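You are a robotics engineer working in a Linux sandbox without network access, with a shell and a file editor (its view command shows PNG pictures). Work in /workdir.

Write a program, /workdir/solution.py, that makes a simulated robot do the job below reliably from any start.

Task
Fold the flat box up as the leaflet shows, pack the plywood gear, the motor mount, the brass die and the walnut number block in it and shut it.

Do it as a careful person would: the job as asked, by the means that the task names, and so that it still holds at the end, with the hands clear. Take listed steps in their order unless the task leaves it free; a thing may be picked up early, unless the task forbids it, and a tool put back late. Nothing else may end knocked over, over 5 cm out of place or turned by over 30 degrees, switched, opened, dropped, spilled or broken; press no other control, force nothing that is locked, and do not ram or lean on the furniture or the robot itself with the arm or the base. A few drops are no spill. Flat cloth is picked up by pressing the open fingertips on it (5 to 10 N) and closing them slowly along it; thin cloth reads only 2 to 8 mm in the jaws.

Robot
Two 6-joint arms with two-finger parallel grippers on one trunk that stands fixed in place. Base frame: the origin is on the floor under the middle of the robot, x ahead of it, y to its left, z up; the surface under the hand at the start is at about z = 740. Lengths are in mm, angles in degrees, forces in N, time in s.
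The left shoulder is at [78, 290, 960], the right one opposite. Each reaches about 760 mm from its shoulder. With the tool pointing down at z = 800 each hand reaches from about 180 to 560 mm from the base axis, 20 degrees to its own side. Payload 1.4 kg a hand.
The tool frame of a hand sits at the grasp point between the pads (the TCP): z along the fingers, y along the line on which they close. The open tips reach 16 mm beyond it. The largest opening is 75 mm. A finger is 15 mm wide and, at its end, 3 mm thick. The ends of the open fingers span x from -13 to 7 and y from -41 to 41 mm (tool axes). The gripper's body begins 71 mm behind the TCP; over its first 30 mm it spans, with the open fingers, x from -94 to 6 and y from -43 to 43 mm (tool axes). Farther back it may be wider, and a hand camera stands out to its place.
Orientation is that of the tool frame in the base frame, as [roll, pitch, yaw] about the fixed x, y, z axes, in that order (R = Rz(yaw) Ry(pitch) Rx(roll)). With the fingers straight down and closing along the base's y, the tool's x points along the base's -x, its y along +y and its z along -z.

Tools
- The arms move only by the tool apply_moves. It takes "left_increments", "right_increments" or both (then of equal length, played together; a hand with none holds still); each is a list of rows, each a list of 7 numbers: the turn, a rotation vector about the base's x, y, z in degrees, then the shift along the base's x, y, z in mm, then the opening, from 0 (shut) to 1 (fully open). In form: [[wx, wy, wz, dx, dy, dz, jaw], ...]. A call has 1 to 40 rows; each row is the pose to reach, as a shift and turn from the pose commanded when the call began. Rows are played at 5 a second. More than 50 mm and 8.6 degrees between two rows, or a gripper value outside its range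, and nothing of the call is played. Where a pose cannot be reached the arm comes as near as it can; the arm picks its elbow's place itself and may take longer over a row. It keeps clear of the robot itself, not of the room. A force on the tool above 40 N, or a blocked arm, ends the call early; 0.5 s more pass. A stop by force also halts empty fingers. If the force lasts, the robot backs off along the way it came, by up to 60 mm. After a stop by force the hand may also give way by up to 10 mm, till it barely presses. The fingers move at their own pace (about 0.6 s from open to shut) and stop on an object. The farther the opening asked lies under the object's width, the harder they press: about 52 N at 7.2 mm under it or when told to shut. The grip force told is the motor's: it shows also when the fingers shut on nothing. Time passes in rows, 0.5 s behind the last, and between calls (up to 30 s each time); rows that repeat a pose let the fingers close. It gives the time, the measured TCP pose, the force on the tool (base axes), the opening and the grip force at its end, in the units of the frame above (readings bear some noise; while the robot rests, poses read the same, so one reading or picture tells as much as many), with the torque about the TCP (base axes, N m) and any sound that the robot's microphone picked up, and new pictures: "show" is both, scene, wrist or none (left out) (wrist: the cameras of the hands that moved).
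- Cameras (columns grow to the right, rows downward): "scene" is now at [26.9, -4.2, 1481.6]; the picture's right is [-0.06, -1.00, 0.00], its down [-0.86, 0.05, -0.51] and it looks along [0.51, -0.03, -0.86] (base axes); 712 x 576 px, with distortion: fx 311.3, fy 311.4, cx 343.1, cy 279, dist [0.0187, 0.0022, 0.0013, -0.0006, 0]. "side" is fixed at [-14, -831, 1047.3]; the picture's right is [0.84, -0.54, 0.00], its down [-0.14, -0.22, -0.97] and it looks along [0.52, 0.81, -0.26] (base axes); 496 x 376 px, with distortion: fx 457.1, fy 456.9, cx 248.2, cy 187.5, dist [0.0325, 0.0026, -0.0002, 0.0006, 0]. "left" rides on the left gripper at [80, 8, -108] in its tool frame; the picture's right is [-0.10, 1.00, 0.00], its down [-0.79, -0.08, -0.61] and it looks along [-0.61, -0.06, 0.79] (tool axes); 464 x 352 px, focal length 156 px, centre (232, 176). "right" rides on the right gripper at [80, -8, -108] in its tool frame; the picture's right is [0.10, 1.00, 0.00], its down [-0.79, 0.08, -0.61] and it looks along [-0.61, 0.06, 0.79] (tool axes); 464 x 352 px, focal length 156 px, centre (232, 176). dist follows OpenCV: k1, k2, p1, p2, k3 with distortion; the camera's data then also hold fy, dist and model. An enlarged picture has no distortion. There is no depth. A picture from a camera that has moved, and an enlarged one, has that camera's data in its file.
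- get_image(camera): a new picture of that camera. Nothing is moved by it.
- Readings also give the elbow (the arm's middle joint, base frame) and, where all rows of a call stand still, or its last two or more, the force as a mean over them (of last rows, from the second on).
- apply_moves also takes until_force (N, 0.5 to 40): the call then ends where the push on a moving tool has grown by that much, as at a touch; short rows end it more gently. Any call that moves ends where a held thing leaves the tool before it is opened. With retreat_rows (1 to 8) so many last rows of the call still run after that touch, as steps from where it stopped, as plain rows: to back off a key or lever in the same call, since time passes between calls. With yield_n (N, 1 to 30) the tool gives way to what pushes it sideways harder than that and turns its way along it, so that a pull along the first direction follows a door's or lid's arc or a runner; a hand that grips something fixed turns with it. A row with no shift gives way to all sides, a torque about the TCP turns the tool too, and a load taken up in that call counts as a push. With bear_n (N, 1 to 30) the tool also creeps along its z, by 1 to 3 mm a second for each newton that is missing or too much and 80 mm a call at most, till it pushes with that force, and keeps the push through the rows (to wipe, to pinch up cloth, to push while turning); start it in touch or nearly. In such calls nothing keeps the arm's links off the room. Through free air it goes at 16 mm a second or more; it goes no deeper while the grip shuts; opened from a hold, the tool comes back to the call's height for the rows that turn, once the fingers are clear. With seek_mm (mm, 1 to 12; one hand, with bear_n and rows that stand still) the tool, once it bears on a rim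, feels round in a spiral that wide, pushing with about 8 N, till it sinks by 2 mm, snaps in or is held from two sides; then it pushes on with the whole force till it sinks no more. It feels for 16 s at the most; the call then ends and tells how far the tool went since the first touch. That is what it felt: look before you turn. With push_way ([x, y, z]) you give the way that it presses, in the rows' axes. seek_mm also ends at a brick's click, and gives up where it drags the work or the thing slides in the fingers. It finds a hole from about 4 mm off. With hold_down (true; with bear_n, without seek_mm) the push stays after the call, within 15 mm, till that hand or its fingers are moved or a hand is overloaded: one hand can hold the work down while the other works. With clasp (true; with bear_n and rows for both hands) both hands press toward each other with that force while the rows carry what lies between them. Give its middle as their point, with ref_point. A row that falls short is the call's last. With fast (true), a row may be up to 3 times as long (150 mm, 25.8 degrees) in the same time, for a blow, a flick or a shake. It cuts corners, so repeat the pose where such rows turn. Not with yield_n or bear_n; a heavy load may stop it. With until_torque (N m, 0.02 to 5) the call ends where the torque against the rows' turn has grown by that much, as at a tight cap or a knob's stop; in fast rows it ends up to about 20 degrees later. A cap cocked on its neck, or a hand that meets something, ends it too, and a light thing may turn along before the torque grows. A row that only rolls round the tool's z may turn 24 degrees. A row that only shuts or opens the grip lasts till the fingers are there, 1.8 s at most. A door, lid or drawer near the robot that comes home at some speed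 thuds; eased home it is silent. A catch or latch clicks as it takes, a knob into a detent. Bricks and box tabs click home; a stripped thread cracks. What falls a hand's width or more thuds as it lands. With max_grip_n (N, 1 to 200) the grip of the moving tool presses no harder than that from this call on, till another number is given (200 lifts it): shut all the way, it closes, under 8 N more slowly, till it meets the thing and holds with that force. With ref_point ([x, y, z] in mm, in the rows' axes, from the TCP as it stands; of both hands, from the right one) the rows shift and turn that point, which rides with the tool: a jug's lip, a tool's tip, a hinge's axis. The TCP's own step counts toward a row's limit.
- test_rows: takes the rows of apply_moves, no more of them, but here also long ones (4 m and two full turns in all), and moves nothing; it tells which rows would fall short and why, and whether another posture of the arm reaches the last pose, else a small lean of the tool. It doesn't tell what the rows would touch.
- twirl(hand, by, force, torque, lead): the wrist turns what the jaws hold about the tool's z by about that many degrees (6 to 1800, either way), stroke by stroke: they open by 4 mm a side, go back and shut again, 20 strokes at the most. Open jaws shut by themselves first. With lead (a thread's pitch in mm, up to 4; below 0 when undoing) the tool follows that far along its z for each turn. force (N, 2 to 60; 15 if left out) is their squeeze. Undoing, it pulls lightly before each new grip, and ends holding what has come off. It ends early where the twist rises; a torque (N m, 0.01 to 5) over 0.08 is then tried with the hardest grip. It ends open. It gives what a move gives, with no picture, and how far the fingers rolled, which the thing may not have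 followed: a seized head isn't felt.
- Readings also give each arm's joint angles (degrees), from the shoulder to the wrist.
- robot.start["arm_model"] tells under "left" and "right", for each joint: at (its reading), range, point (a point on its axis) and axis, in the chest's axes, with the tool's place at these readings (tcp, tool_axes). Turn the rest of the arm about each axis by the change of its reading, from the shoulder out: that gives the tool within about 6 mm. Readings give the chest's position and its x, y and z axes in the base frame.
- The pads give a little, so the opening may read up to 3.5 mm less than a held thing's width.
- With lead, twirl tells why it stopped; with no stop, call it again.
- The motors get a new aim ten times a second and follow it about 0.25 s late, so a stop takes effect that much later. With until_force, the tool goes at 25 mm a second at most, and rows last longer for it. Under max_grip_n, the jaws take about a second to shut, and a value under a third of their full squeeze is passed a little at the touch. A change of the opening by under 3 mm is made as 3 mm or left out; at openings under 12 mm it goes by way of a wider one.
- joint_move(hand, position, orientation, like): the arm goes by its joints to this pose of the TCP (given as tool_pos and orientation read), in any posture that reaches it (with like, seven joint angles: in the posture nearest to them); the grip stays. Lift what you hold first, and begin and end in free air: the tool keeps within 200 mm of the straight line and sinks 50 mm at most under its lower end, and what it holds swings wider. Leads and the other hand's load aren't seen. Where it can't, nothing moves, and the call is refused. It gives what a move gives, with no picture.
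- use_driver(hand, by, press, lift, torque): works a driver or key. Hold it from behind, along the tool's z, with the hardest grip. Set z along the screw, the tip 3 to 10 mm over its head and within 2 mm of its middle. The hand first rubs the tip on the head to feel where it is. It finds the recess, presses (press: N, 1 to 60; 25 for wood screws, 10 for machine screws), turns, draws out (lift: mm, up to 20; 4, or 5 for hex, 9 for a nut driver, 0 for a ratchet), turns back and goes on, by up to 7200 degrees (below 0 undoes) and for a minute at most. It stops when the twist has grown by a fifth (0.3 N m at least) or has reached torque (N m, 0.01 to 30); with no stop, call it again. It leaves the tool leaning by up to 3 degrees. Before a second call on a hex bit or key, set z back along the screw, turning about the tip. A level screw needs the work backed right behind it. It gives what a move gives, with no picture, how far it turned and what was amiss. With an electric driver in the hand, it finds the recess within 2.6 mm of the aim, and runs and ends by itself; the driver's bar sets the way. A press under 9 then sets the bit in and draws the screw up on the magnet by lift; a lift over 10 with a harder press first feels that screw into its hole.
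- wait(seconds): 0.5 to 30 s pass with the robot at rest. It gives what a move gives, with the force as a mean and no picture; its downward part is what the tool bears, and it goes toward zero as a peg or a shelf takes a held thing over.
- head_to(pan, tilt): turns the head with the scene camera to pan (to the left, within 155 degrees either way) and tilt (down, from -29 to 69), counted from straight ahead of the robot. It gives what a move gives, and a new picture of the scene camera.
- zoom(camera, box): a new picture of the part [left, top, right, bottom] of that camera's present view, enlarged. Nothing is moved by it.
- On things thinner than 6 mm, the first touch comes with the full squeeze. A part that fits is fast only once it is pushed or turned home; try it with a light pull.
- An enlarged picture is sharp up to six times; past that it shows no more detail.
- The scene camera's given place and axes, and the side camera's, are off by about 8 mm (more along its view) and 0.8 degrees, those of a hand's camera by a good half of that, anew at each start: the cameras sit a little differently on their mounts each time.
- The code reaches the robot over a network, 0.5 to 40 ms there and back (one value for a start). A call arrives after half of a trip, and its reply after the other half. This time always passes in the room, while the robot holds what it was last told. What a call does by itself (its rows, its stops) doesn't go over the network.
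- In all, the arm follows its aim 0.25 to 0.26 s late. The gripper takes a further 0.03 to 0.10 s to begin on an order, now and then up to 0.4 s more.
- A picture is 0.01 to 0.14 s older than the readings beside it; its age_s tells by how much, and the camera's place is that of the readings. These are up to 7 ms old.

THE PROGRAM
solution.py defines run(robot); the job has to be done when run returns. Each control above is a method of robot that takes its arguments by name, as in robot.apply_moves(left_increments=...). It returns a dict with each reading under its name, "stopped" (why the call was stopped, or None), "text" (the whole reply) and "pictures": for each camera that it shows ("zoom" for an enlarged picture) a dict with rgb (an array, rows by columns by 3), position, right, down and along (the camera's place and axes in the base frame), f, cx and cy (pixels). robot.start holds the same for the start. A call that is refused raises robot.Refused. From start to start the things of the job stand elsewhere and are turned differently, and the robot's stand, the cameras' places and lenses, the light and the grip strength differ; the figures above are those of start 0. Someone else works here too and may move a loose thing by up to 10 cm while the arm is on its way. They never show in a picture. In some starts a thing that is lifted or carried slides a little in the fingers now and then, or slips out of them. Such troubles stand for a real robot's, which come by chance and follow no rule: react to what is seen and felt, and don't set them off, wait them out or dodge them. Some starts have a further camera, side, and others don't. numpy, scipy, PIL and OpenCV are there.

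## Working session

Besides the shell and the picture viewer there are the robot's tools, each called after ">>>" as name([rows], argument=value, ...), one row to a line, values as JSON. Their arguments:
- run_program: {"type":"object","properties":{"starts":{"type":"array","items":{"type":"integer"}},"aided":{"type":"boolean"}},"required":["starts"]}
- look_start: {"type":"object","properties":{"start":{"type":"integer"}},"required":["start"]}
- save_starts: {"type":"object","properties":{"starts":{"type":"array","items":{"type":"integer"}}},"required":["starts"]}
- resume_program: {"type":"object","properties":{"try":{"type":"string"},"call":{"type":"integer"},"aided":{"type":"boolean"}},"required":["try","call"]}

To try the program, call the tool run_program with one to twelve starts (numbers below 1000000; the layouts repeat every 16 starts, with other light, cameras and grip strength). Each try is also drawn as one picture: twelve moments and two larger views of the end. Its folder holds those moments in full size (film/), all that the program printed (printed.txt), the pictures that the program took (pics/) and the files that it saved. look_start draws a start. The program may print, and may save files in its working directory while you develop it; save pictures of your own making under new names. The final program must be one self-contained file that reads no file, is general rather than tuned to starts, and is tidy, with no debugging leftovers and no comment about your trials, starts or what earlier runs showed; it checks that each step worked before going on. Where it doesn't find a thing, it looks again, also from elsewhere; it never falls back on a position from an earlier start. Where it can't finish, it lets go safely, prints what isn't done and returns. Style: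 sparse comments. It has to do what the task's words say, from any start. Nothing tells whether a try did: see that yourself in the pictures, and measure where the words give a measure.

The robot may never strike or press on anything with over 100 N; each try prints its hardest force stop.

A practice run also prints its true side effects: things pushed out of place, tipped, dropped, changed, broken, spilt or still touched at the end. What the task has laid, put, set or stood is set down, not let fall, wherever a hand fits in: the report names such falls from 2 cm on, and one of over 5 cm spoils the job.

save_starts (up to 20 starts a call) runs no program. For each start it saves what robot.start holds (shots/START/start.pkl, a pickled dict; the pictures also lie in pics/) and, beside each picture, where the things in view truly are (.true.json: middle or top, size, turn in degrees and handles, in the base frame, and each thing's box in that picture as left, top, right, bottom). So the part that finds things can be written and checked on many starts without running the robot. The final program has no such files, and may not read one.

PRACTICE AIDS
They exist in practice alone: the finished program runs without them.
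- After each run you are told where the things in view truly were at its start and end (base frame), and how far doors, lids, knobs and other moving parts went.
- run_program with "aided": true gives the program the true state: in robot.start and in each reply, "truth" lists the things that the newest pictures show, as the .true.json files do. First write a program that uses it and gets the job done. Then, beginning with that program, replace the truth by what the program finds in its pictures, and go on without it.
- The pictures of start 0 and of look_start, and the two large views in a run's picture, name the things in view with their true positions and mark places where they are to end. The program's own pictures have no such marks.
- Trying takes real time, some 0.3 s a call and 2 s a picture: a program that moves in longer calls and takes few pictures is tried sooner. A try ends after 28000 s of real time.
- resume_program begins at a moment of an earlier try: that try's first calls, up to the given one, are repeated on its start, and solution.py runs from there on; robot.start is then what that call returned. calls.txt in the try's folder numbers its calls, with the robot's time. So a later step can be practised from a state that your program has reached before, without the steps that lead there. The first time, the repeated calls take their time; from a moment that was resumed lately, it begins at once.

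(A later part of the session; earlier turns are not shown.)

```bash
cd /workdir/dev; cat pack.py; wc -l *.py | tail -50
```

```text
# Room for the parts in the box's frame, clear of the ears, the wings and the flap.
CELLS = [(u, v, CARD / 2) for u in (-38, 22) for v in (-36, 36)]
OPEN_BOX = {**dict.fromkeys(CREASES, 88), 'back': 38, 'lid': 0}
PACKING_LOW, PACKING_HIGH = vec(-75, -77, -99), vec(60, 77, 99)


def grasp_poses(places, yaws, pitch):
    """Tool poses [place, yaw] for gripping a part whose underside lies at these places."""
    tip = np.asarray(places, float)[:, None] + (10 + 3 * abs(np.sin(np.radians(pitch)))) * UP
    return tip_poses(turns(2, yaws) @ ry(pitch) @ DOWN, tip) @ pose(p=(0, 0, 7))


def rake_stroke(angles, name, part, pulls, costs):
    """The shut fingers reach out over a part, hook its far edge or its hole, and draw it along the table;
    second best, they push it from the side."""
    R, half = leanings(66, 30000, 4)[0], PARTS[name] / 2
    pull, cost = np.resize(pulls, (len(R), 3)), np.resize(costs, len(R))
    way = pull / np.linalg.norm(pull, axis=1, keepdims=True)
    outward = -(R[:, :2, 2] * way[:, :2]).sum(1) > np.maximum(0.87 * np.linalg.norm(R[:, :2, 2], axis=1), 0.3)
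    keep = outward | (np.arange(len(R)) < 5000)
    R, pull, cost, way = R[keep], pull[keep], (cost + 12 * ~outward)[keep], way[keep] @ part[:3, :3]
    beyond = 12 + (half[0] + 0 * way[:, 0] if name in ROUND else (half[:2] / (np.abs(way[:, :2]) + 1e-6)).min(1))
    beyond[::2] *= name != 'motor mount'
    tip = -way * beyond[:, None]
    points = SHUT_FINGERS @ np.swapaxes(part[:3, :3].T @ R, 1, 2) + tip[:, None]
    radius = np.hypot(points[..., 0], points[..., 1])
    over = radius < half[0] + 2 if name in ROUND else (np.abs(points[..., :2]) < half[:2]).all(-1) & (radius > 11 * (name == 'motor mount'))
    depth = np.minimum(np.where(over, points[..., 2], 99).min(1) - lowest_tip(R), 11)
    T = tip_poses(R, apply(part, tip + (2 * half[2] - depth - lowest_tip(R))[:, None] * UP))
    T = np.stack([lifted(T, z * UP + k * pull) for z, k in ((50, 0), (9, 0), (3, 0), (0, 0), (0, 0), (0, 1), (0, 1), (6, 0.9), (50, 0.9))], 1)
    cost += (11 - depth) / 2 + 10 * (1 - np.abs(way).max(1)) * (name not in ROUND)
    return Stroke(T[depth > 3], 0, shapes_of(angles, [{}]), vec(0, 0, 0, 0, 2, 2, 2, 0, 0), (), cost[depth > 3])


def descent(T):
    return [lifted(T, z * UP) for z in (9, 5, 2, 0, 0)]


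def part_rim(name):
    """Points round a part's underside, and its middle."""
    half = PARTS[name] / 2
    if name in ROUND:
        return np.r_[turns(2, np.arange(0, 360, 30))[:, :, 0] * half[0], np.zeros((1, 3))]
    return half * np.array([(x, y, 0) for x in (-1, 0, 1) for y in (-1, 0, 1)])


def arm_reach(points):
    return np.min([np.linalg.norm((points - arm_root(side))[..., :2], axis=-1) for side in SIGN], 0)


class Packer(Folder):
    placed, missed, dead_ends = False, UP, ()

    def is_packed(self, name):
        return name in self.room.blocks and block_gap(
            apply(inv(self.belief.box()) @ self.part_pose(name), part_rim(name)), PACKING_LOW, PACKING_HIGH).max() < 0

    def picks(self, name, box, angles):
        """Ways of gripping a part, for each tilt of the hand and each of the part's widths."""
        shapes = shapes_of(angles, [{}])
        for pitch in (0, 12, -12, 24, -24, 35, -35, 45, -45):
            for width, yaws in ([(PARTS[name][0], np.arange(0, 360, 7.5))] if name in ROUND else zip(PARTS[name][1::-1], ((0, 180), (90, 270)))):
                T = inv(box) @ self.part_pose(name) @ grasp_poses([(0, 0, 0)], yaws, pitch)[0]
                stroke = Stroke(np.stack([hover(T, 75), T], 1), min(width + 22, 75), shapes, 0, ('base',), abs(pitch) / 7 + width / 15)
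                yield pitch, width, self.room.ways(stroke, box, touched=(name,))

    def transfer_ways(self, name, places, cost, goal=None):
        """The best ways of taking a part and of putting it at any of these places, square to the box.
        With a goal, the hand must get at it again when the box stands open there."""
        box, best = self.belief.box(), (-np.inf, None)
        now = panel_poses(np.eye(4), self.belief.angles())
        later = now if goal is None else panel_poses(inv(box) @ goal, OPEN_BOX)
        shapes = {key: np.stack([now[key]] * 3 + [later[key]]) for key in PANELS}
        yaws = np.arange(0, 360, 22.5 if name in ROUND else 90)
        for pitch, width, picks in self.picks(name, box, self.belief.angles()):
            if not picks or picks[0].score + 14 < best[0]:
                continue
            rims = part_rim(name) @ np.swapaxes(box[:3, :3] @ turns(2, yaws + 90 * (width > PARTS[name][1])), 1, 2)
            gap = self.room.gap(places[:, None, None] + rims + 5 * UP, (name,)).min(-1)
            T = lifted(grasp_poses(apply(inv(box), places), yaws, pitch)[gap > 3], 0.5 * UP)
            costs = (cost[:, None] + np.maximum(12 - gap, 0) / 2)[gap > 3]
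            openings = np.minimum(width + vec(10, 10, 10, 10 if goal is None else 28), 75)
            stroke = Stroke(np.stack([hover(T, 90), hover(T, 30), T, T], 1), openings, shapes, 0, ('base',), costs + abs(pitch) / 7)
            for put in self.room.ways(stroke, box, sorted({pick.side for pick in picks}), touched=(name,)):
                pick = next(pick for pick in picks if pick.side == put.side)
                if pick.score + put.score > best[0]:
                    best = pick.score + put.score, (pick, put)
        return best[1]

    def close_in(self, name, way):
        """Brings the hand over a part and gives how the part is seen to lie from there, compared with what was thought.
        A part that has been found again where it was last missed is only hidden."""
        self.make_room(way)
        self.go(way)
        thought = self.part_pose(name)
        place = thought[:3, 3]
        if not (self.spot(name, self.picture(way.side), place, 30, 0.55) or np.linalg.norm(place - self.missed) < 12
                or self.spot_closely(name, self.wide, place, 130)):
            del self.room.blocks[name]
            self.missed = place
            raise Mishap('the %s is not where it was' % name)
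        self.missed = UP
        seen = min((self.part_pose(name) @ pose(rz(a)) for a in (0, 180)), key=lambda T: strides(T, thought, 1, 1))
        seen = pose(thought[:3, :3], seen[:3, 3]) if name in ROUND else seen
        if strides(seen, thought, 18, 14) > 1:
            raise Mishap('the %s has been moved' % name)
        return seen @ inv(thought)

    def transfer(self, name, pick, put, packing):
        side, arm, box = pick.side, self.arms[pick.side], self.belief.box()
        width, grasp = put.opening[0] - 10, inv(self.part_pose(name)) @ box @ pick.T[1]
        T = self.close_in(name, pick) @ box @ pick.T
        self.follow(side, [T[0], *descent(T[1])], pick.opening[0], max_grip_n=200)
        self.play({side: [T[1]] * 5}, {side: 0})
        del self.room.blocks[name]
        self.carried = side, T
        holding = lambda: width - 8 < arm.width < width + 4
        if not holding():
            raise Mishap('the %s is not in the jaws' % name)
        self.follow(side, T[0])
        self.make_room(put)
        self.go(put, opening=0)
        if packing:
            self.look(side)
        T = (self.belief.box() if packing else box) @ put.T
        self.follow(side, [T[1], *descent(T[2])], mm=12)
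        if not holding():
            raise Mishap('the %s has slipped' % name)
        self.carried = None
        self.set_part(name, lifted(T[2] @ inv(grasp), -0.5 * UP))
        self.play({side: [T[2]] * 4}, {side: put.opening[0] / 75})
        self.follow(side, T[[1, 0]])
        self.spot(name, self.picture(side), self.part_pose(name)[:3, 3], 25)

    def awkwardness(self, name, places):
        """How much too far off, or too close to other things or to a dead end, a part would lie at these places."""
        wanting = (arm_reach(places) - 520, 1.5 * (105 - self.room.gap(places + 160 * UP)),
                   90 - card_gap(places + 70 * UP, self.belief.panels()), (60 - self.room.gap(places + 9 * UP, (name,))) * 0.7,
                   *(35 - np.linalg.norm(places - end, axis=-1) / 2 for end in self.dead_ends))
        return np.maximum(wanting, 0).sum(0)

    def rake_way(self, name):
        """A way of drawing a part to where it is easier to grip."""
        box, T = self.belief.box(), self.part_pose(name)
        pulls = np.concatenate([turns(2, np.arange(0, 360, 10))[:, :, 0] * length for length in (30, 65)])
        rims = apply(T, part_rim(name)) + 9 * UP + pulls[:, None] * vec(0, 0.5, 1)[:, None, None, None]
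        gaps = np.minimum(np.minimum(self.room.gap(rims, (name,)), card_gap(rims, self.belief.panels())), self.room.inset(rims)).min(2)
        gain = self.awkwardness(name, T[:3, 3]) - self.awkwardness(name, T[:3, 3] + pulls)
        good = (gaps[1:] > np.minimum(gaps[0], 8)).all(0) & (gain > 0.4 * np.linalg.norm(pulls, axis=1))
        if not good.any():
            return None
        stroke = rake_stroke(self.belief.angles(), name, inv(box) @ T, pulls[good] @ box[:3, :3], -gain[good] / 8)
        return next(iter(self.room.ways(stroke, box, tried=90, touched=(name,))), None)

    def rake(self, name, way):
        T = self.belief.box() @ way.T
        T = self.close_in(name, way) @ T
        self.follow(way.side, T, 0, way.pushes, mm=8)
        place = self.part_pose(name)[:3, 3] + (T[5] - T[4])[:3, 3] / 2
        del self.room.blocks[name]
        self.spot(name, self.picture(way.side), place, 55, 0.6)

    def handle(self, action, name, way, *more):
        self.tries['handle', name] += 1
        if self.tries['handle', name] > 16:
            raise Trouble('the %s can not be brought to its place' % name)
        try:
            action(name, way, *more)
        except Mishap:
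            if self.carried and self.arms[way.side].width < 20:
                self.last_seen[name] = self.arms[way.side].tool()[:3, 3] * (1, 1, 0) + TABLE_Z * UP
            self.withdraw()
            if name not in self.room.blocks:
                self.spot(name, self.picture(way.side), self.last_seen[name], 130)
            self.disturb()
            self.measure(way.side)
        self.seek()

    def seek(self):
        """Looks for the parts that are missing, in the box and where they were, with the arms in other places each time
        and content with a slightly poorer match."""
        for turn in range(11):
            self.check_things()
            places = {name: (self.last_seen.get(name, vec(600, 50, TABLE_Z)), self.belief.box()[:3, 3]) for name in PARTS}
            least = min(0.74 - 0.02 * turn, 0.7)
            missing = [name for name in PARTS if name not in self.room.blocks
                       and not (turn and any(self.spot_closely(name, self.wide, near, 220, least) for near in places[name]))]
            if not missing:
                return
            name, near = missing[0], places[missing[0]][turn // 2 % 2]
            if side := turn % 2 and self.glance(apply(inv(self.belief.box()), near)):
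                view = self.picture(side)
                if not self.spot(name, view, near, 250, least):
                    self.spot_closely(name, view, near, 110, least)
            else:
                for side in SIGN:
                    self.park(side, parks=np.roll(PARKS[::-1], -turn, 0))
        raise Trouble('the %s is not to be seen' % name)

    def set_aside(self, name, goal, plans, shunned=UP):
        """Puts a part at a handy place on the table where there is room left, well away from a shunned point."""
        spots = plan_grid((450, 0), (280, 700), 14, TABLE_Z).reshape(-1, 3)
        distance = np.linalg.norm(spots - self.part_pose(name)[:3, 3], axis=1)
        keep = (self.room.inset(spots) > 42) & (arm_reach(spots) < 600) & (spots[:, 0] > 230) & (distance > 40)
        keep &= (np.linalg.norm(spots - shunned, axis=1) > 200) & (self.room.gap(spots + 160 * UP) > 105)
        spots, distance = spots[keep], distance[keep]
        room = np.minimum(self.room_left(spots + 3 * UP, goal, plans) - 50, self.room.gap(spots + 5 * UP, (name,)) - 46)
        cost = distance / 100 + np.maximum(25 - room, 0) / 6 + np.maximum(arm_reach(spots) - 530, 0) / 10
        cost += 5 * ~self.wide.inside(self.wide.project(spots), 45)
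        order = [i for i in np.argsort(cost) if room[i] > 0]
        order = order[:6] + order[6:200:10]
        if ways := order and self.transfer_ways(name, spots[order], cost[order], goal):
            self.handle(self.transfer, name, *ways, False)
        return bool(ways)

    def draw_nearer(self, name):
        if way := self.rake_way(name):
            self.handle(self.rake, name, way)
        return bool(way)

    def bring_near(self, name, goal, plans=()):
        return self.set_aside(name, goal, plans) or self.draw_nearer(name)

    def pack_one(self, name):
        shifts = np.array([(du, dv, 0) for du in (-5, 0, 5) for dv in (-6, 0, 6)])
        places = apply(self.belief.box(), (np.array(CELLS)[:, None] + shifts).reshape(-1, 3))
        if ways := self.transfer_ways(name, places, np.tile(np.linalg.norm(shifts, axis=1) / 3, len(CELLS))):
            self.handle(self.transfer, name, *ways, True)
        return bool(ways)

    def nearest_first(self, names):
        return sorted(names, key=lambda name: arm_reach(self.part_pose(name)[:3, 3]))

    def pack(self):
        self.seek()
        while left := self.nearest_first(name for name in PARTS if not self.is_packed(name)):
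            if any(map(self.pack_one, left)) or any(self.bring_near(name, self.belief.box()) for name in left):
                self.room.margin = 10
            elif self.room.margin > 0:
                self.room.margin -= 2.5
                self.dead_ends += tuple(self.part_pose(name)[:3, 3] for name in left)
            else:
                raise Trouble('the %s can not be reached' % left[0])

    def carry_way(self, goal):
        box, angles = self.belief.box(), self.belief.angles()
        path = np.array([blend(box, goal, t) for t in (0, 0, 0, 0.25, 0.5, 0.75, 1, 1, 1)])
        rims = rim_points(panel_poses(path[2:7], angles), PANELS)[0][:, ::2]
        gaps = self.room.gap(rims).min(1)
        if gaps[1:].min() < min(gaps[0] - 2, 10):
            return None
        strokes = [carry_stroke(angles, name, roll) for name in SIDES if angles[name] > 55 for roll in (-10, 5)] or [slide_stroke(angles)]
        return max((way for stroke in strokes for way in self.room.ways(stroke, path)), key=lambda way: way.score, default=None)

    def places_for_box(self):
        """Poses in front of the robot at which the box's base is on the table and the blank clear of everything, the likely ones first."""
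        x, y, heading = (a.ravel() for a in np.meshgrid(np.arange(320, 500, 20), np.arange(-240, 120, 20), np.arange(50, 111, 6)))
        boxes = poses_of(turns(2, heading), np.c_[x, y, 0 * x + FLOOR_Z])
        corners = outline('base') @ np.swapaxes(boxes[:, :3, :3], 1, 2) + boxes[:, None, :3, 3]
        rims = (rim_points(panel_poses(some, self.belief.angles()), PANELS)[0][:, ::4] for some in batches(boxes))
        gap = np.concatenate([self.room.gap(points).min(1) for points in rims])
        inset = self.room.inset(corners).min(1)
        cost = np.hypot(np.hypot((x - 400) / 35, (y + 70) / 70), (heading - 82) / 12) + np.maximum(70 - gap, 0) / 30 + np.maximum(25 - inset, 0) / 20
        return [boxes[i] for i in np.argsort(cost) if gap[i] > 15 and inset[i] > -5]

    def best_places(self, urgency):
        """Poses for the box, with the ways of carrying it there and of as many coming steps as can be done there."""
        coming, found, hard = coming_steps(self.belief.angles(), self.tries), [], []
        here = self.belief.box()
        for box in [here] + self.places_for_box()[:240]:
            most = max([len(plans) for _, _, plans, _ in found], default=1)
            if any(i < most and not self.plan(coming[i][1], box) for i in hard):
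                continue
            carry = box is here or self.carry_way(box)
            plans = list(takewhile(bool, (self.plan(choices, box) for _, choices in coming))) if carry else []
            if carry and len(plans) < len(coming):
                hard = [len(plans)] + [i for i in hard if i != len(plans)]
            if plans:
                scores = [min(plan[0] / (len(plan) - 1), 8) for plan in plans]
                found.append((10 * len(plans) + min(scores) + np.mean(scores) + urgency * scores[0] + 2 * (box is here), box, plans, carry))
            if sum(len(plans) == len(coming) for _, _, plans, _ in found) >= 5:
                break
        return sorted(found, key=lambda item: -item[0])

    def room_left(self, points, goal, ways):
        """How far points just above the table are from the box on its way to a goal, and from the hands on theirs."""
        box, angles = self.belief.box(), self.belief.angles()
        gaps = [card_gap(points, panel_poses(blend(box, goal, t), angles)) for t in np.linspace(0, 1, 6)]
        for way in ways:
            step, ball = np.nonzero(way.balls[..., 2] - RADII < TABLE_Z + 30)
            gaps.append((np.linalg.norm(points[:, None, :2] - way.balls[step, ball, :2], axis=-1) - RADII[ball]).min(1, initial=999))
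        return np.min(gaps, 0)

    def is_awkward(self, name, goal):
        """Whether a part would be hard to grip with the box standing open at a goal."""
        with self.room.without(set(PARTS) - {name}):
            return not any(picks and picks[0].score > -13 for *_, picks in self.picks(name, goal, OPEN_BOX))

    def clear_for(self, goal, ways):
        """Sets aside the parts that would be in the way of the box or the hands, and fetches those that would be out of reach."""
        in_way = lambda name: self.room_left(apply(self.part_pose(name), part_rim(name)) + 3 * UP, goal, ways).min() < 12
        while due := self.nearest_first(name for name in self.wanted if in_way(name) or self.is_awkward(name, goal)):
            place = self.part_pose(due[0])[:3, 3]
            crowd = [name for name in self.nearest_first(PARTS) if 0 < np.linalg.norm(self.part_pose(name)[:3, 3] - place) < 190]
            if not any(self.bring_near(name, goal, ways) for name in due) and not any(self.set_aside(name, goal, ways, place) for name in crowd):
                break
        return not any(map(in_way, self.wanted))

    def relocate(self, step):
        """Sets aside the parts that are in the way and slides the box to where the hands can get at this step and those after it."""
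        self.tries['relocate', step] += 1
        if self.tries['relocate', step] > 5:
            raise Trouble('there is no place where the hands can get at the box')
        if self.wanted:
            self.seek()
        with self.room.without(PARTS):
            places = self.best_places(self.tries['relocate', step] ** 2 / 2)
        for _, goal, plans, carry in places[:6]:
            ways = [way for plan in plans for way in plan[1:]] + [carry] * (carry is not True)
            if self.clear_for(goal, ways) and (way := carry is True or self.carry_way(goal)):
                if way is not True:
                    self.attempt(self.carry, {side: (self.belief[side], 5) for side in SIDES if self.belief[side] > 55}, way, goal)
                self.placed = strides(self.belief.box(), goal, 25, 7) < 1
                return
        self.disturb()
        self.measure('right')

    def fold_up(self):
        while steps := next_steps(self.belief.angles(), self.tries):
            if is_latched(self.belief.angles()) and self.clicks < 2 and self.tries['roll', 'front'] < 3:
                steps = [('roll', 'front')]
            ready = self.placed or steps[0][1] in SIDES or self.tries['relocate', steps[0]] > 1
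            if not (ready and self.take(steps)):
                self.relocate(steps[0])

    def close(self):
        self.wanted, step = (), ('shut', 'lid')
        for name in PARTS:
            self.room.blocks.pop(name, None)
        while not is_shut(self.belief.angles()):
            if not self.take([step]):
                self.relocate(step)
        if not self.in_sight:
            raise Mishap('the box is not to be seen')

    def persist(self, stage):
        """Runs a stage, and takes it up again after a mishap between its steps."""
        for turn in range(7):
            try:
                if turn:
                    self.withdraw()
                    self.disturb()
                    self.measure('right')
                return stage()
            except (Mishap, self.robot.Refused) as mishap:
                reason = mishap
        raise Trouble(reason)
      8 h2.py
     13 h3.py
     31 h4.py
    108 hooks.py
     17 i1.py
     22 i2.py
      5 i3.py
     18 i4.py
     15 i5.py
    102 kin.py
     16 lg.py
     24 lib.py
     13 main.py
     20 maps.py
     17 mem.py
     19 mem2.py
     16 mem3.py
     26 mkset.py
     96 model.py
    201 motion.py
     33 off.py
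     22 olib.py
    359 pack.py
    290 plan.py
     18 planview.py
     33 ps.py
     20 r_abort.py
      2 r_all.py
     25 r_push.py
      6 r_res.py
      5 r_short.py
     30 replay.py
      9 see.py
    134 shape.py
      5 sn.py
     30 stress.py
    270 strokes.py
    163 survey.py
      9 t10.py
      6 t2.py
     11 t3.py
     25 t4.py
      9 t5.py
     20 t6.py
     24 t7.py
      8 t8.py
      6 t9.py
    208 vision.py
    279 watch.py
  21688 total
```

```bash
cd /workdir/dev; cat fold.py; cat main.py
```

```text
LATCHED = {'top': (78, 2), 'inner': (101, 2), **dict.fromkeys(('front',) + SIDES + FRONT_EARS, (89.5, 2))}
HALF_LATCHED = {'front': (88, 20), 'top': (76, 25), 'inner': (98, 25)}
UNROLLED = {'front': (45, 20), 'top': (25, 25), 'inner': (45, 25), **dict.fromkeys(SIDES, (83, 4))}


def is_shut(angles):
    return angles['back'] > 85 and angles['back'] + angles['lid'] > 176


def next_steps(angles, tries):
    """What may be done next, in the leaflet's order. A fold that has been tried often, or that the hands
    can't get at, may stand a little less upright."""
    def short(kind, names, least, free=1):
        return [(kind, name) for name in names if angles[name] < least - 2.5 * max(tries[kind, name] - free, 0)
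                - 6 * max(tries['relocate', (kind, name)] - 2, 0)]

    def raising(names, least):
        return short('prise', names, 30, 3) + [step for step in short('bend', names, least) if not short('prise', step[1:], 30, 3)]

    if not is_latched(angles):
        lip = angles['front'] * 1.9 + angles['top'] + angles['inner'] * 0.9
        folded = max(angles[name] for name in FRONT_EARS) > 30
        free = [side for side in SIDES if all(angles[name] < 30 for name in FRONT_EARS + BACK_EARS if PANELS[name][0] == side)]
        return (raising(free, 79) or [('prise', 'top')] * bool(lip < (14 if folded else 17.5) - max(tries['prise', 'top'] - 2, 0))
                or short('straighten', SIDES, 74)
                or short('sweep', BACK_EARS, 84) + short('sweep', FRONT_EARS, 78) * bool(angles['front'] < 30)
                or short('straighten', SIDES, 81) or [('roll', 'front')])
    slope = angles['back'] + angles['lid']
    if angles['back'] < 27:
        wings = raising(WINGS, 60) + [step for step in short('overbend', WINGS, 88.5, 2) if not raising(step[1:], 60)]
        return (slope < 11 and (raising(['flap'], 60) or wings) or short('sweep', BACK_EARS, 82 + 4 * tries['sweep', 'back'], 2)
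                or [('sweep', 'back')] * bool(slope >= 11) + [('lift', 'back')] * bool(slope < 20))
    return []


def outcome(step, angles):
    """The angles to expect after a step, and how far off they may be."""
    kind, name = step
    if step == ('prise', 'top'):
        return {'front': (angles['front'], 2.5), 'top': (angles['top'] + 3, 7), 'inner': (angles['inner'] + 4, 7)}
    if kind == 'prise':
        return {name: (angles[name] + 12, 10)}
    if name in SIDES + WINGS + ('flap',):
        return {name: (92, 6) if kind == 'overbend' else (83, 8)}
    if 'ear' in name:
        return {name: (87, 10), PANELS[name][0]: (angles[PANELS[name][0]], 5)}
    return {('roll', 'front'): LATCHED,
            ('lift', 'back'): {'back': (18, 7), 'lid': (1, 4.5), 'flap': (angles['flap'], 8)},
            ('sweep', 'back'): {'back': (38, 10), 'lid': (angles['lid'], 5)},
            ('shut', 'lid'): {'back': (90, 16), 'lid': (91, 22)}}[step]


def strokes_for(step, angles, tried=0):
    """The strokes that do a step, for one hand or both; the later ones are second best."""
    kind, name = step
    if kind == 'prise':
        return ([prise_stroke(angles, name, most)] for most in (46, 40, 34))
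    if kind == 'bend':
        lesser = overbend_stroke if angles[name] > 54 else bend_stroke
        return ([make(angles, name, most)] for make, most in ((bend_stroke, 52), (bend_stroke, 49), (lesser, 32), (lesser, 24)))
    if kind == 'overbend':
        return ([overbend_stroke(angles, name, most, min(159 + 6 * tried, 171))] for most in (32, 24))
    if kind == 'straighten':
        return [[carry_stroke(angles, name, 1)]]
    if kind == 'lift':
        return (lift_strokes(angles, roll) for roll in (35, 27, 20))
    if 'ear' in name:  # the back wall jams under an ear that stands out over its crease
        return (ear_strokes(angles, name, most + 6 * bool(tried)) for most in ((165, 157) if name in BACK_EARS else (155,)))
    return [{'roll': roll_strokes, 'sweep': back_strokes, 'shut': lid_strokes}[kind](angles)]


def coming_steps(angles, tries):
    """The steps that are left, each with its strokes, if all goes well."""
    steps, angles = [], dict(angles)
    while not is_shut(angles):
        step = (next_steps(angles, tries) or [('shut', 'lid')])[0]
        steps.append((step, list(strokes_for(step, angles))))
        angles.update({name: angle for name, (angle, _) in outcome(step, angles).items()})
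        if step[0] == 'prise':
            angles[step[1]] = 20 if step[1] == 'top' else 35
    return steps


class Folder(Watcher):
    def __init__(self, robot):
        super().__init__(robot)
        self.tries = Counter()

    def with_presses(self, ways, press, box):
        """Those ways of rolling whose pinch leaves room for the other hand to press on the wall."""
        presses, kept = self.room.ways(press, box, sorted({OTHER[way.side] for way in ways}), 120), []
        for way in ways:
            if others := [p for p in presses if p.side != way.side]:
                gaps = arms_gap(np.array([p.balls[-1] for p in others])[:, None], way.balls[-3:]).min(1)
                lean = np.abs(deflection(others[0].side, np.array([p.q[-1] for p in others]), -25 * UP)).max(1)
                merits = (gaps > 16) * (30 + np.minimum(gaps, 30) / 2 + np.array([p.score for p in others]) / 2 - np.maximum(lean - 9, 0))
                way.score, way.press = way.score + merits.max() - 45, others[merits.argmax()]
                kept += [way] * bool(merits.max())
        return sorted(kept, key=lambda way: -way.score)

    def plan(self, choices, box):
        """The best ways for any of these strokes with the box at this pose, and their score; or None."""
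        best = None
        for rank, strokes in enumerate(choices):
            ways = self.room.ways(strokes[0], box)
            if len(strokes) > 2:
                ways = self.with_presses(ways, strokes[2], box)
            found = ways and (self.room.pair(ways, strokes[1], box) if strokes[1:] else (ways[0].score, ways[0]))
            if found and (not best or found[0] - 4 * rank > best[0]):
                best = found[0] - 4 * rank, *found[1:]
            if best and best[0] > 8 - 4 * rank:
                break
        return best

    def arrive(self, way, alone=True):
        """Brings a hand to a way's first pose and gives the way's poses as the box is seen from there."""
        if alone:
            self.make_room(way)
        planned = self.belief.panels()
        self.go(way, alone=alone)
        lost = not self.look(way.side) and self.in_sight
        shift = rim_points(self.belief.panels(), PANELS)[0] - rim_points(planned, PANELS)[0]
        if lost or np.linalg.norm(shift, axis=-1).max() > 16:
            raise Mishap('the box is not as it was')
        return self.belief.box() @ way.T

    def pin(self, way, holder):
        self.follow(holder.side, self.arrive(holder)[:4], 0, holder.pushes[:4])
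        return self.arrive(way, False)

    def unpin(self, holder):
        T = self.arms[holder.side].aimed()
        self.follow(holder.side, [T, hover(T, FLOOR_Z + 90)], 0)

    def prise(self, way):
        """The edge is gripped only as hard as the other finger's friction allows, so the push grows once that bears it all."""
        side, T, opening, pushes = way.side, self.arrive(way), way.opening, way.pushes
        self.follow(side, T[:6], opening[:6], pushes[:6], max_grip_n=200)
        firm = pushes * np.interp(np.arange(len(T)), (7, 9), (1, 1.7))[:, None]
        self.arms[side].most_lean = 12
        self.play({side: T[6:-5]}, {side: (opening[6] - 14) / 75}, {side: firm[6:-5]}, max_grip_n=18)
        self.arms[side].most_lean = Arm.most_lean
        self.follow(side, T[-5:], opening[-5:], pushes[-5:], max_grip_n=200)

    def bend(self, way):
        T = self.arrive(way)
        self.follow(way.side, T[:-4], way.opening[:-4], way.pushes[:-4], max_grip_n=200)
        self.robot.wait(seconds=8)
        self.follow(way.side, T[-4:], way.opening[-4:], way.pushes[-4:])

    overbend = bend

    def straighten(self, way):
        """A wall that has been pushed outward stays leaning; a pinch sets it upright again."""
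        self.follow(way.side, self.arrive(way), way.opening, max_grip_n=200)

    def sweep(self, way, holder, rests=((-3, 5),), mm=14):
        """Does a stroke while the other hand pins the box, with rests (before which step, how long) for the creases to set."""
        T, done = self.pin(way, holder), 0
        for step, seconds in rests:
            self.follow(way.side, T[done:step], way.opening[done:step], mm=mm, max_grip_n=200)
            self.robot.wait(seconds=seconds)
            done = step
        self.follow(way.side, T[done:], way.opening[done:], mm=mm)
        self.unpin(holder)

    def lift(self, way, holder):
        self.sweep(way, holder, ((-4, 2), (-3, 3)), 20)

    def roll(self, way, holder):
        side, arm, T = way.side, self.arms[way.side], self.pin(way, holder)
        self.follow(side, T[:3], 0, max_grip_n=200)
        self.clicks *= self.belief['front'] > 75
        try:
            for i in range(3, len(T) - 2):
                if way.opening[i] and not way.opening[i - 1]:
                    self.disturb({name: (angle, 9) for name, angle in rolled(88, self.belief['top'] + self.belief['inner']).items()}, 6)
                    self.fit(self.picture(side), (16, 8, 4, 3))
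                    T = self.belief.box() @ way.T
                pressing = i >= len(T) - 7
                if self.force(side, T[i], way.opening[i], 18, 6, 3, not pressing) > (16 if pressing else 25):
                    raise Mishap('the front wall does not roll over')
            arm.load[:] = 0
            for opening in (14, 9.8):  # the jaws leave out small changes, and a tight pinch keeps the tabs from their slots
                self.follow(side, [T[-3]] * 3, opening)
            if self.clicks < 2:
                self.unpin(holder)
                self.disturb({name: (angle, 3) for name, angle in rolled(90, 178).items()}, 6)
                self.press_home(way.press)
        finally:
            arm.load[:] = 0
            self.follow(side, [lifted(arm.tool(), 3 * UP)] * 5, 75 * (arm.jaw > 0))
        self.follow(side, T[-1])
        self.unpin(holder)

    def press_home(self, way):
        arm = self.arms[way.side]
        self.go(way, alone=False)
        self.look(way.side)
        T = self.belief.box() @ way.T
        self.follow(way.side, T[[1, 1]], 0)
        arm.most_lean = 15
        for push in (10, 17, 21, 24, 26, 27):
            if self.clicks < 2 and arm.tool()[2, 3] > T[1, 2, 3] - 22:
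                self.follow(way.side, T[[1, 1, 1]], 0, -push * UP)
        arm.most_lean = Arm.most_lean
        self.follow(way.side, T[[1, 1]], 0, -5 * UP)

    def shut(self, way, holder):
        side, T = way.side, self.pin(way, holder)
        H = self.belief.box() @ holder.T
        self.follow(side, T[:10], 0)
        if self.force(side, T[10], 0, 8, 2.5) > 14:
            self.arms[side].load[:] = 0
            self.follow(side, T[9::-1], 0)
            raise Mishap('the lid sticks')
        self.follow(holder.side, H[10:14], 0, mm=8)
        self.force(holder.side, H[13], 0, 8, 2.5)
        for i in (14, 15, 16):
            self.play({side: [blend(T[i - 1], T[i], 0.5), T[i]], holder.side: [blend(H[i - 1], H[i], 0.5), H[i]]})
            self.arms[side].insist(T[i], 10)
        self.arms[holder.side].load[:] = 0
        self.follow(holder.side, H[17:19], 0)
        self.force(side, T[18], 0, 14, 3)
        self.follow(side, [T[19]] * 3, 0, -8 * UP)
        self.robot.wait(seconds=8)
        self.arms[side].load[:] = 0
        self.follow(side, T[19:], 0)
        self.follow(side, T[9::-1], 0, mm=25)

    def carry(self, way, goal):
        side, T = way.side, self.arrive(way)
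        self.follow(side, T[[0, 1, 2, 2, 2]], way.opening[[0, 1, 2, 2, 2]], way.pushes[[0, 1, 1, 2, 2]], max_grip_n=200)
        path = np.array([T[2]] + [B @ way.T[2] for B in line(self.belief.box(), goal, 12, 3) + [goal]])
        ahead = np.diff(path[:, :3, 3], axis=0)
        friction = -0.3 * way.pushes[2, 2] * ahead / np.maximum(np.linalg.norm(ahead, axis=1), 2)[:, None]
        self.play({side: path[1:]}, pushes={side: way.pushes[2] + friction})
        reached = self.arms[side].tool() @ inv(way.T[2])
        self.belief.put_box((*reached[:2, 3], np.degrees(np.arctan2(reached[1, 0], reached[0, 0]))), 6, 3)
        self.follow(side, self.belief.box() @ way.T[[7, 7, 8]], way.opening[7])

    def attempt(self, action, changes, way, *more):
        """Does something to the box and looks what has come of it."""
        try:
            action(way, *more)
        except Mishap:
            self.withdraw(115 if action == self.roll else 70)
            changes = {name: ((angle + self.belief[name]) / 2, spread + abs(angle - self.belief[name]) / 3)
                       for name, (angle, spread) in changes.items()}
        if action == self.roll:
            changes = LATCHED if self.clicks > 1 else HALF_LATCHED if self.clicks else UNROLLED
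        self.disturb(changes)
        self.measure(way.side)

    def take(self, steps):
        """Does one of these steps, if the hands can get at it where the box lies; awkwardly only once moving the box has been tried."""
        self.check_things()
        for step in sorted(steps, key=lambda step: 'bend' not in step[0]):
            if self.tries[step] >= 8 + 4 * (step[0] == 'prise'):
                raise Trouble('the %s does not come right' % step[1].replace('_', ' ').strip('+-'))
            self.room.doubt = max(self.tries[step] - 2 * (step[0] == 'prise'), 0)
            found = self.plan(strokes_for(step, self.belief.angles(), self.tries[step]), self.belief.box())
            self.room.doubt = 0
            if found and (found[0] / (len(found) - 1) > -2 or self.tries['relocate', steps[0]]):
                self.tries[step] += 1
                self.attempt(getattr(self, step[0]), outcome(step, self.belief.angles()), *found[1:])
                return True
        return False


def run(robot):
    worker = Packer(robot)
    stages = [(worker.survey, 'the box is not folded'), (worker.fold_up, 'the box is not folded'),
              (worker.pack, 'the parts are not all packed'), (worker.close, 'the box is not shut')]
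    for stage, undone in stages:
        try:
            worker.persist(stage)
        except Exception as trouble:
            print('Not done: %s, because %s.' % (undone, trouble))
            break
    worker.leave()
```

```bash
cd /workdir/runs/097_start161; cat printed.txt; cut -c1-200 calls.txt | tail -90; ls pics | tail -5
```

```text
Not done: the box is not folded, because the side does not come right.
39 99.4 s apply_moves
40 99.4 s get_image
41 104.0 s apply_moves
42 104.0 s get_image
43 109.2 s apply_moves
44 109.2 s get_image
45 109.3 s get_image
46 109.5 s zoom
47 115.6 s get_image
48 121.0 s apply_moves
49 121.0 s get_image
50 125.0 s apply_moves
51 129.5 s apply_moves
52 130.5 s apply_moves
53 133.1 s apply_moves
54 133.1 s get_image
55 133.2 s zoom
56 134.3 s get_image
57 135.7 s joint_move
58 138.6 s apply_moves
59 139.4 s joint_move
60 140.7 s apply_moves
61 146.2 s get_image
62 146.3 s zoom
63 147.4 s get_image
64 151.2 s apply_moves
65 151.3 s get_image
66 154.9 s apply_moves
67 158.7 s apply_moves
68 161.2 s apply_moves
69 161.2 s get_image
70 161.4 s zoom
71 162.5 s get_image
72 164.2 s apply_moves
73 164.2 s get_image
74 171.4 s apply_moves
75 179.9 s wait
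76 183.3 s apply_moves
77 183.3 s get_image
78 183.5 s zoom
79 184.6 s get_image
80 188.2 s apply_moves
81 189.6 s apply_moves
82 195.1 s get_image
83 195.3 s zoom
84 196.4 s get_image
85 198.4 s apply_moves
86 203.9 s get_image
87 204.0 s zoom
88 205.2 s get_image
89 207.2 s apply_moves
90 212.6 s get_image
91 212.7 s zoom
92 213.8 s get_image
93 215.9 s apply_moves
94 221.5 s get_image
95 221.6 s zoom
96 222.7 s get_image
97 224.9 s apply_moves
98 230.3 s get_image
99 230.4 s zoom
100 231.6 s get_image
101 233.6 s apply_moves
102 239.1 s get_image
103 239.2 s zoom
104 240.3 s get_image
105 242.3 s apply_moves
106 247.8 s get_image
107 247.9 s zoom
108 256.3 s apply_moves
109 256.3 s get_image
110 257.9 s get_image
111 264.5 s apply_moves
112 265.9 s apply_moves
113 271.3 s get_image
114 271.4 s zoom
115 272.6 s get_image
116 274.5 s apply_moves
117 280.0 s get_image
118 280.1 s zoom
119 281.3 s get_image
120 283.3 s apply_moves
121 288.7 s get_image
122 288.8 s zoom
123 290.0 s get_image
124 291.9 s apply_moves
125 297.2 s get_image
126 297.4 s zoom
127 298.5 s get_image
128 304.8 s apply_moves
146_left.png
147_zoom.json
147_zoom.png
148_scene.json
148_scene.png
```

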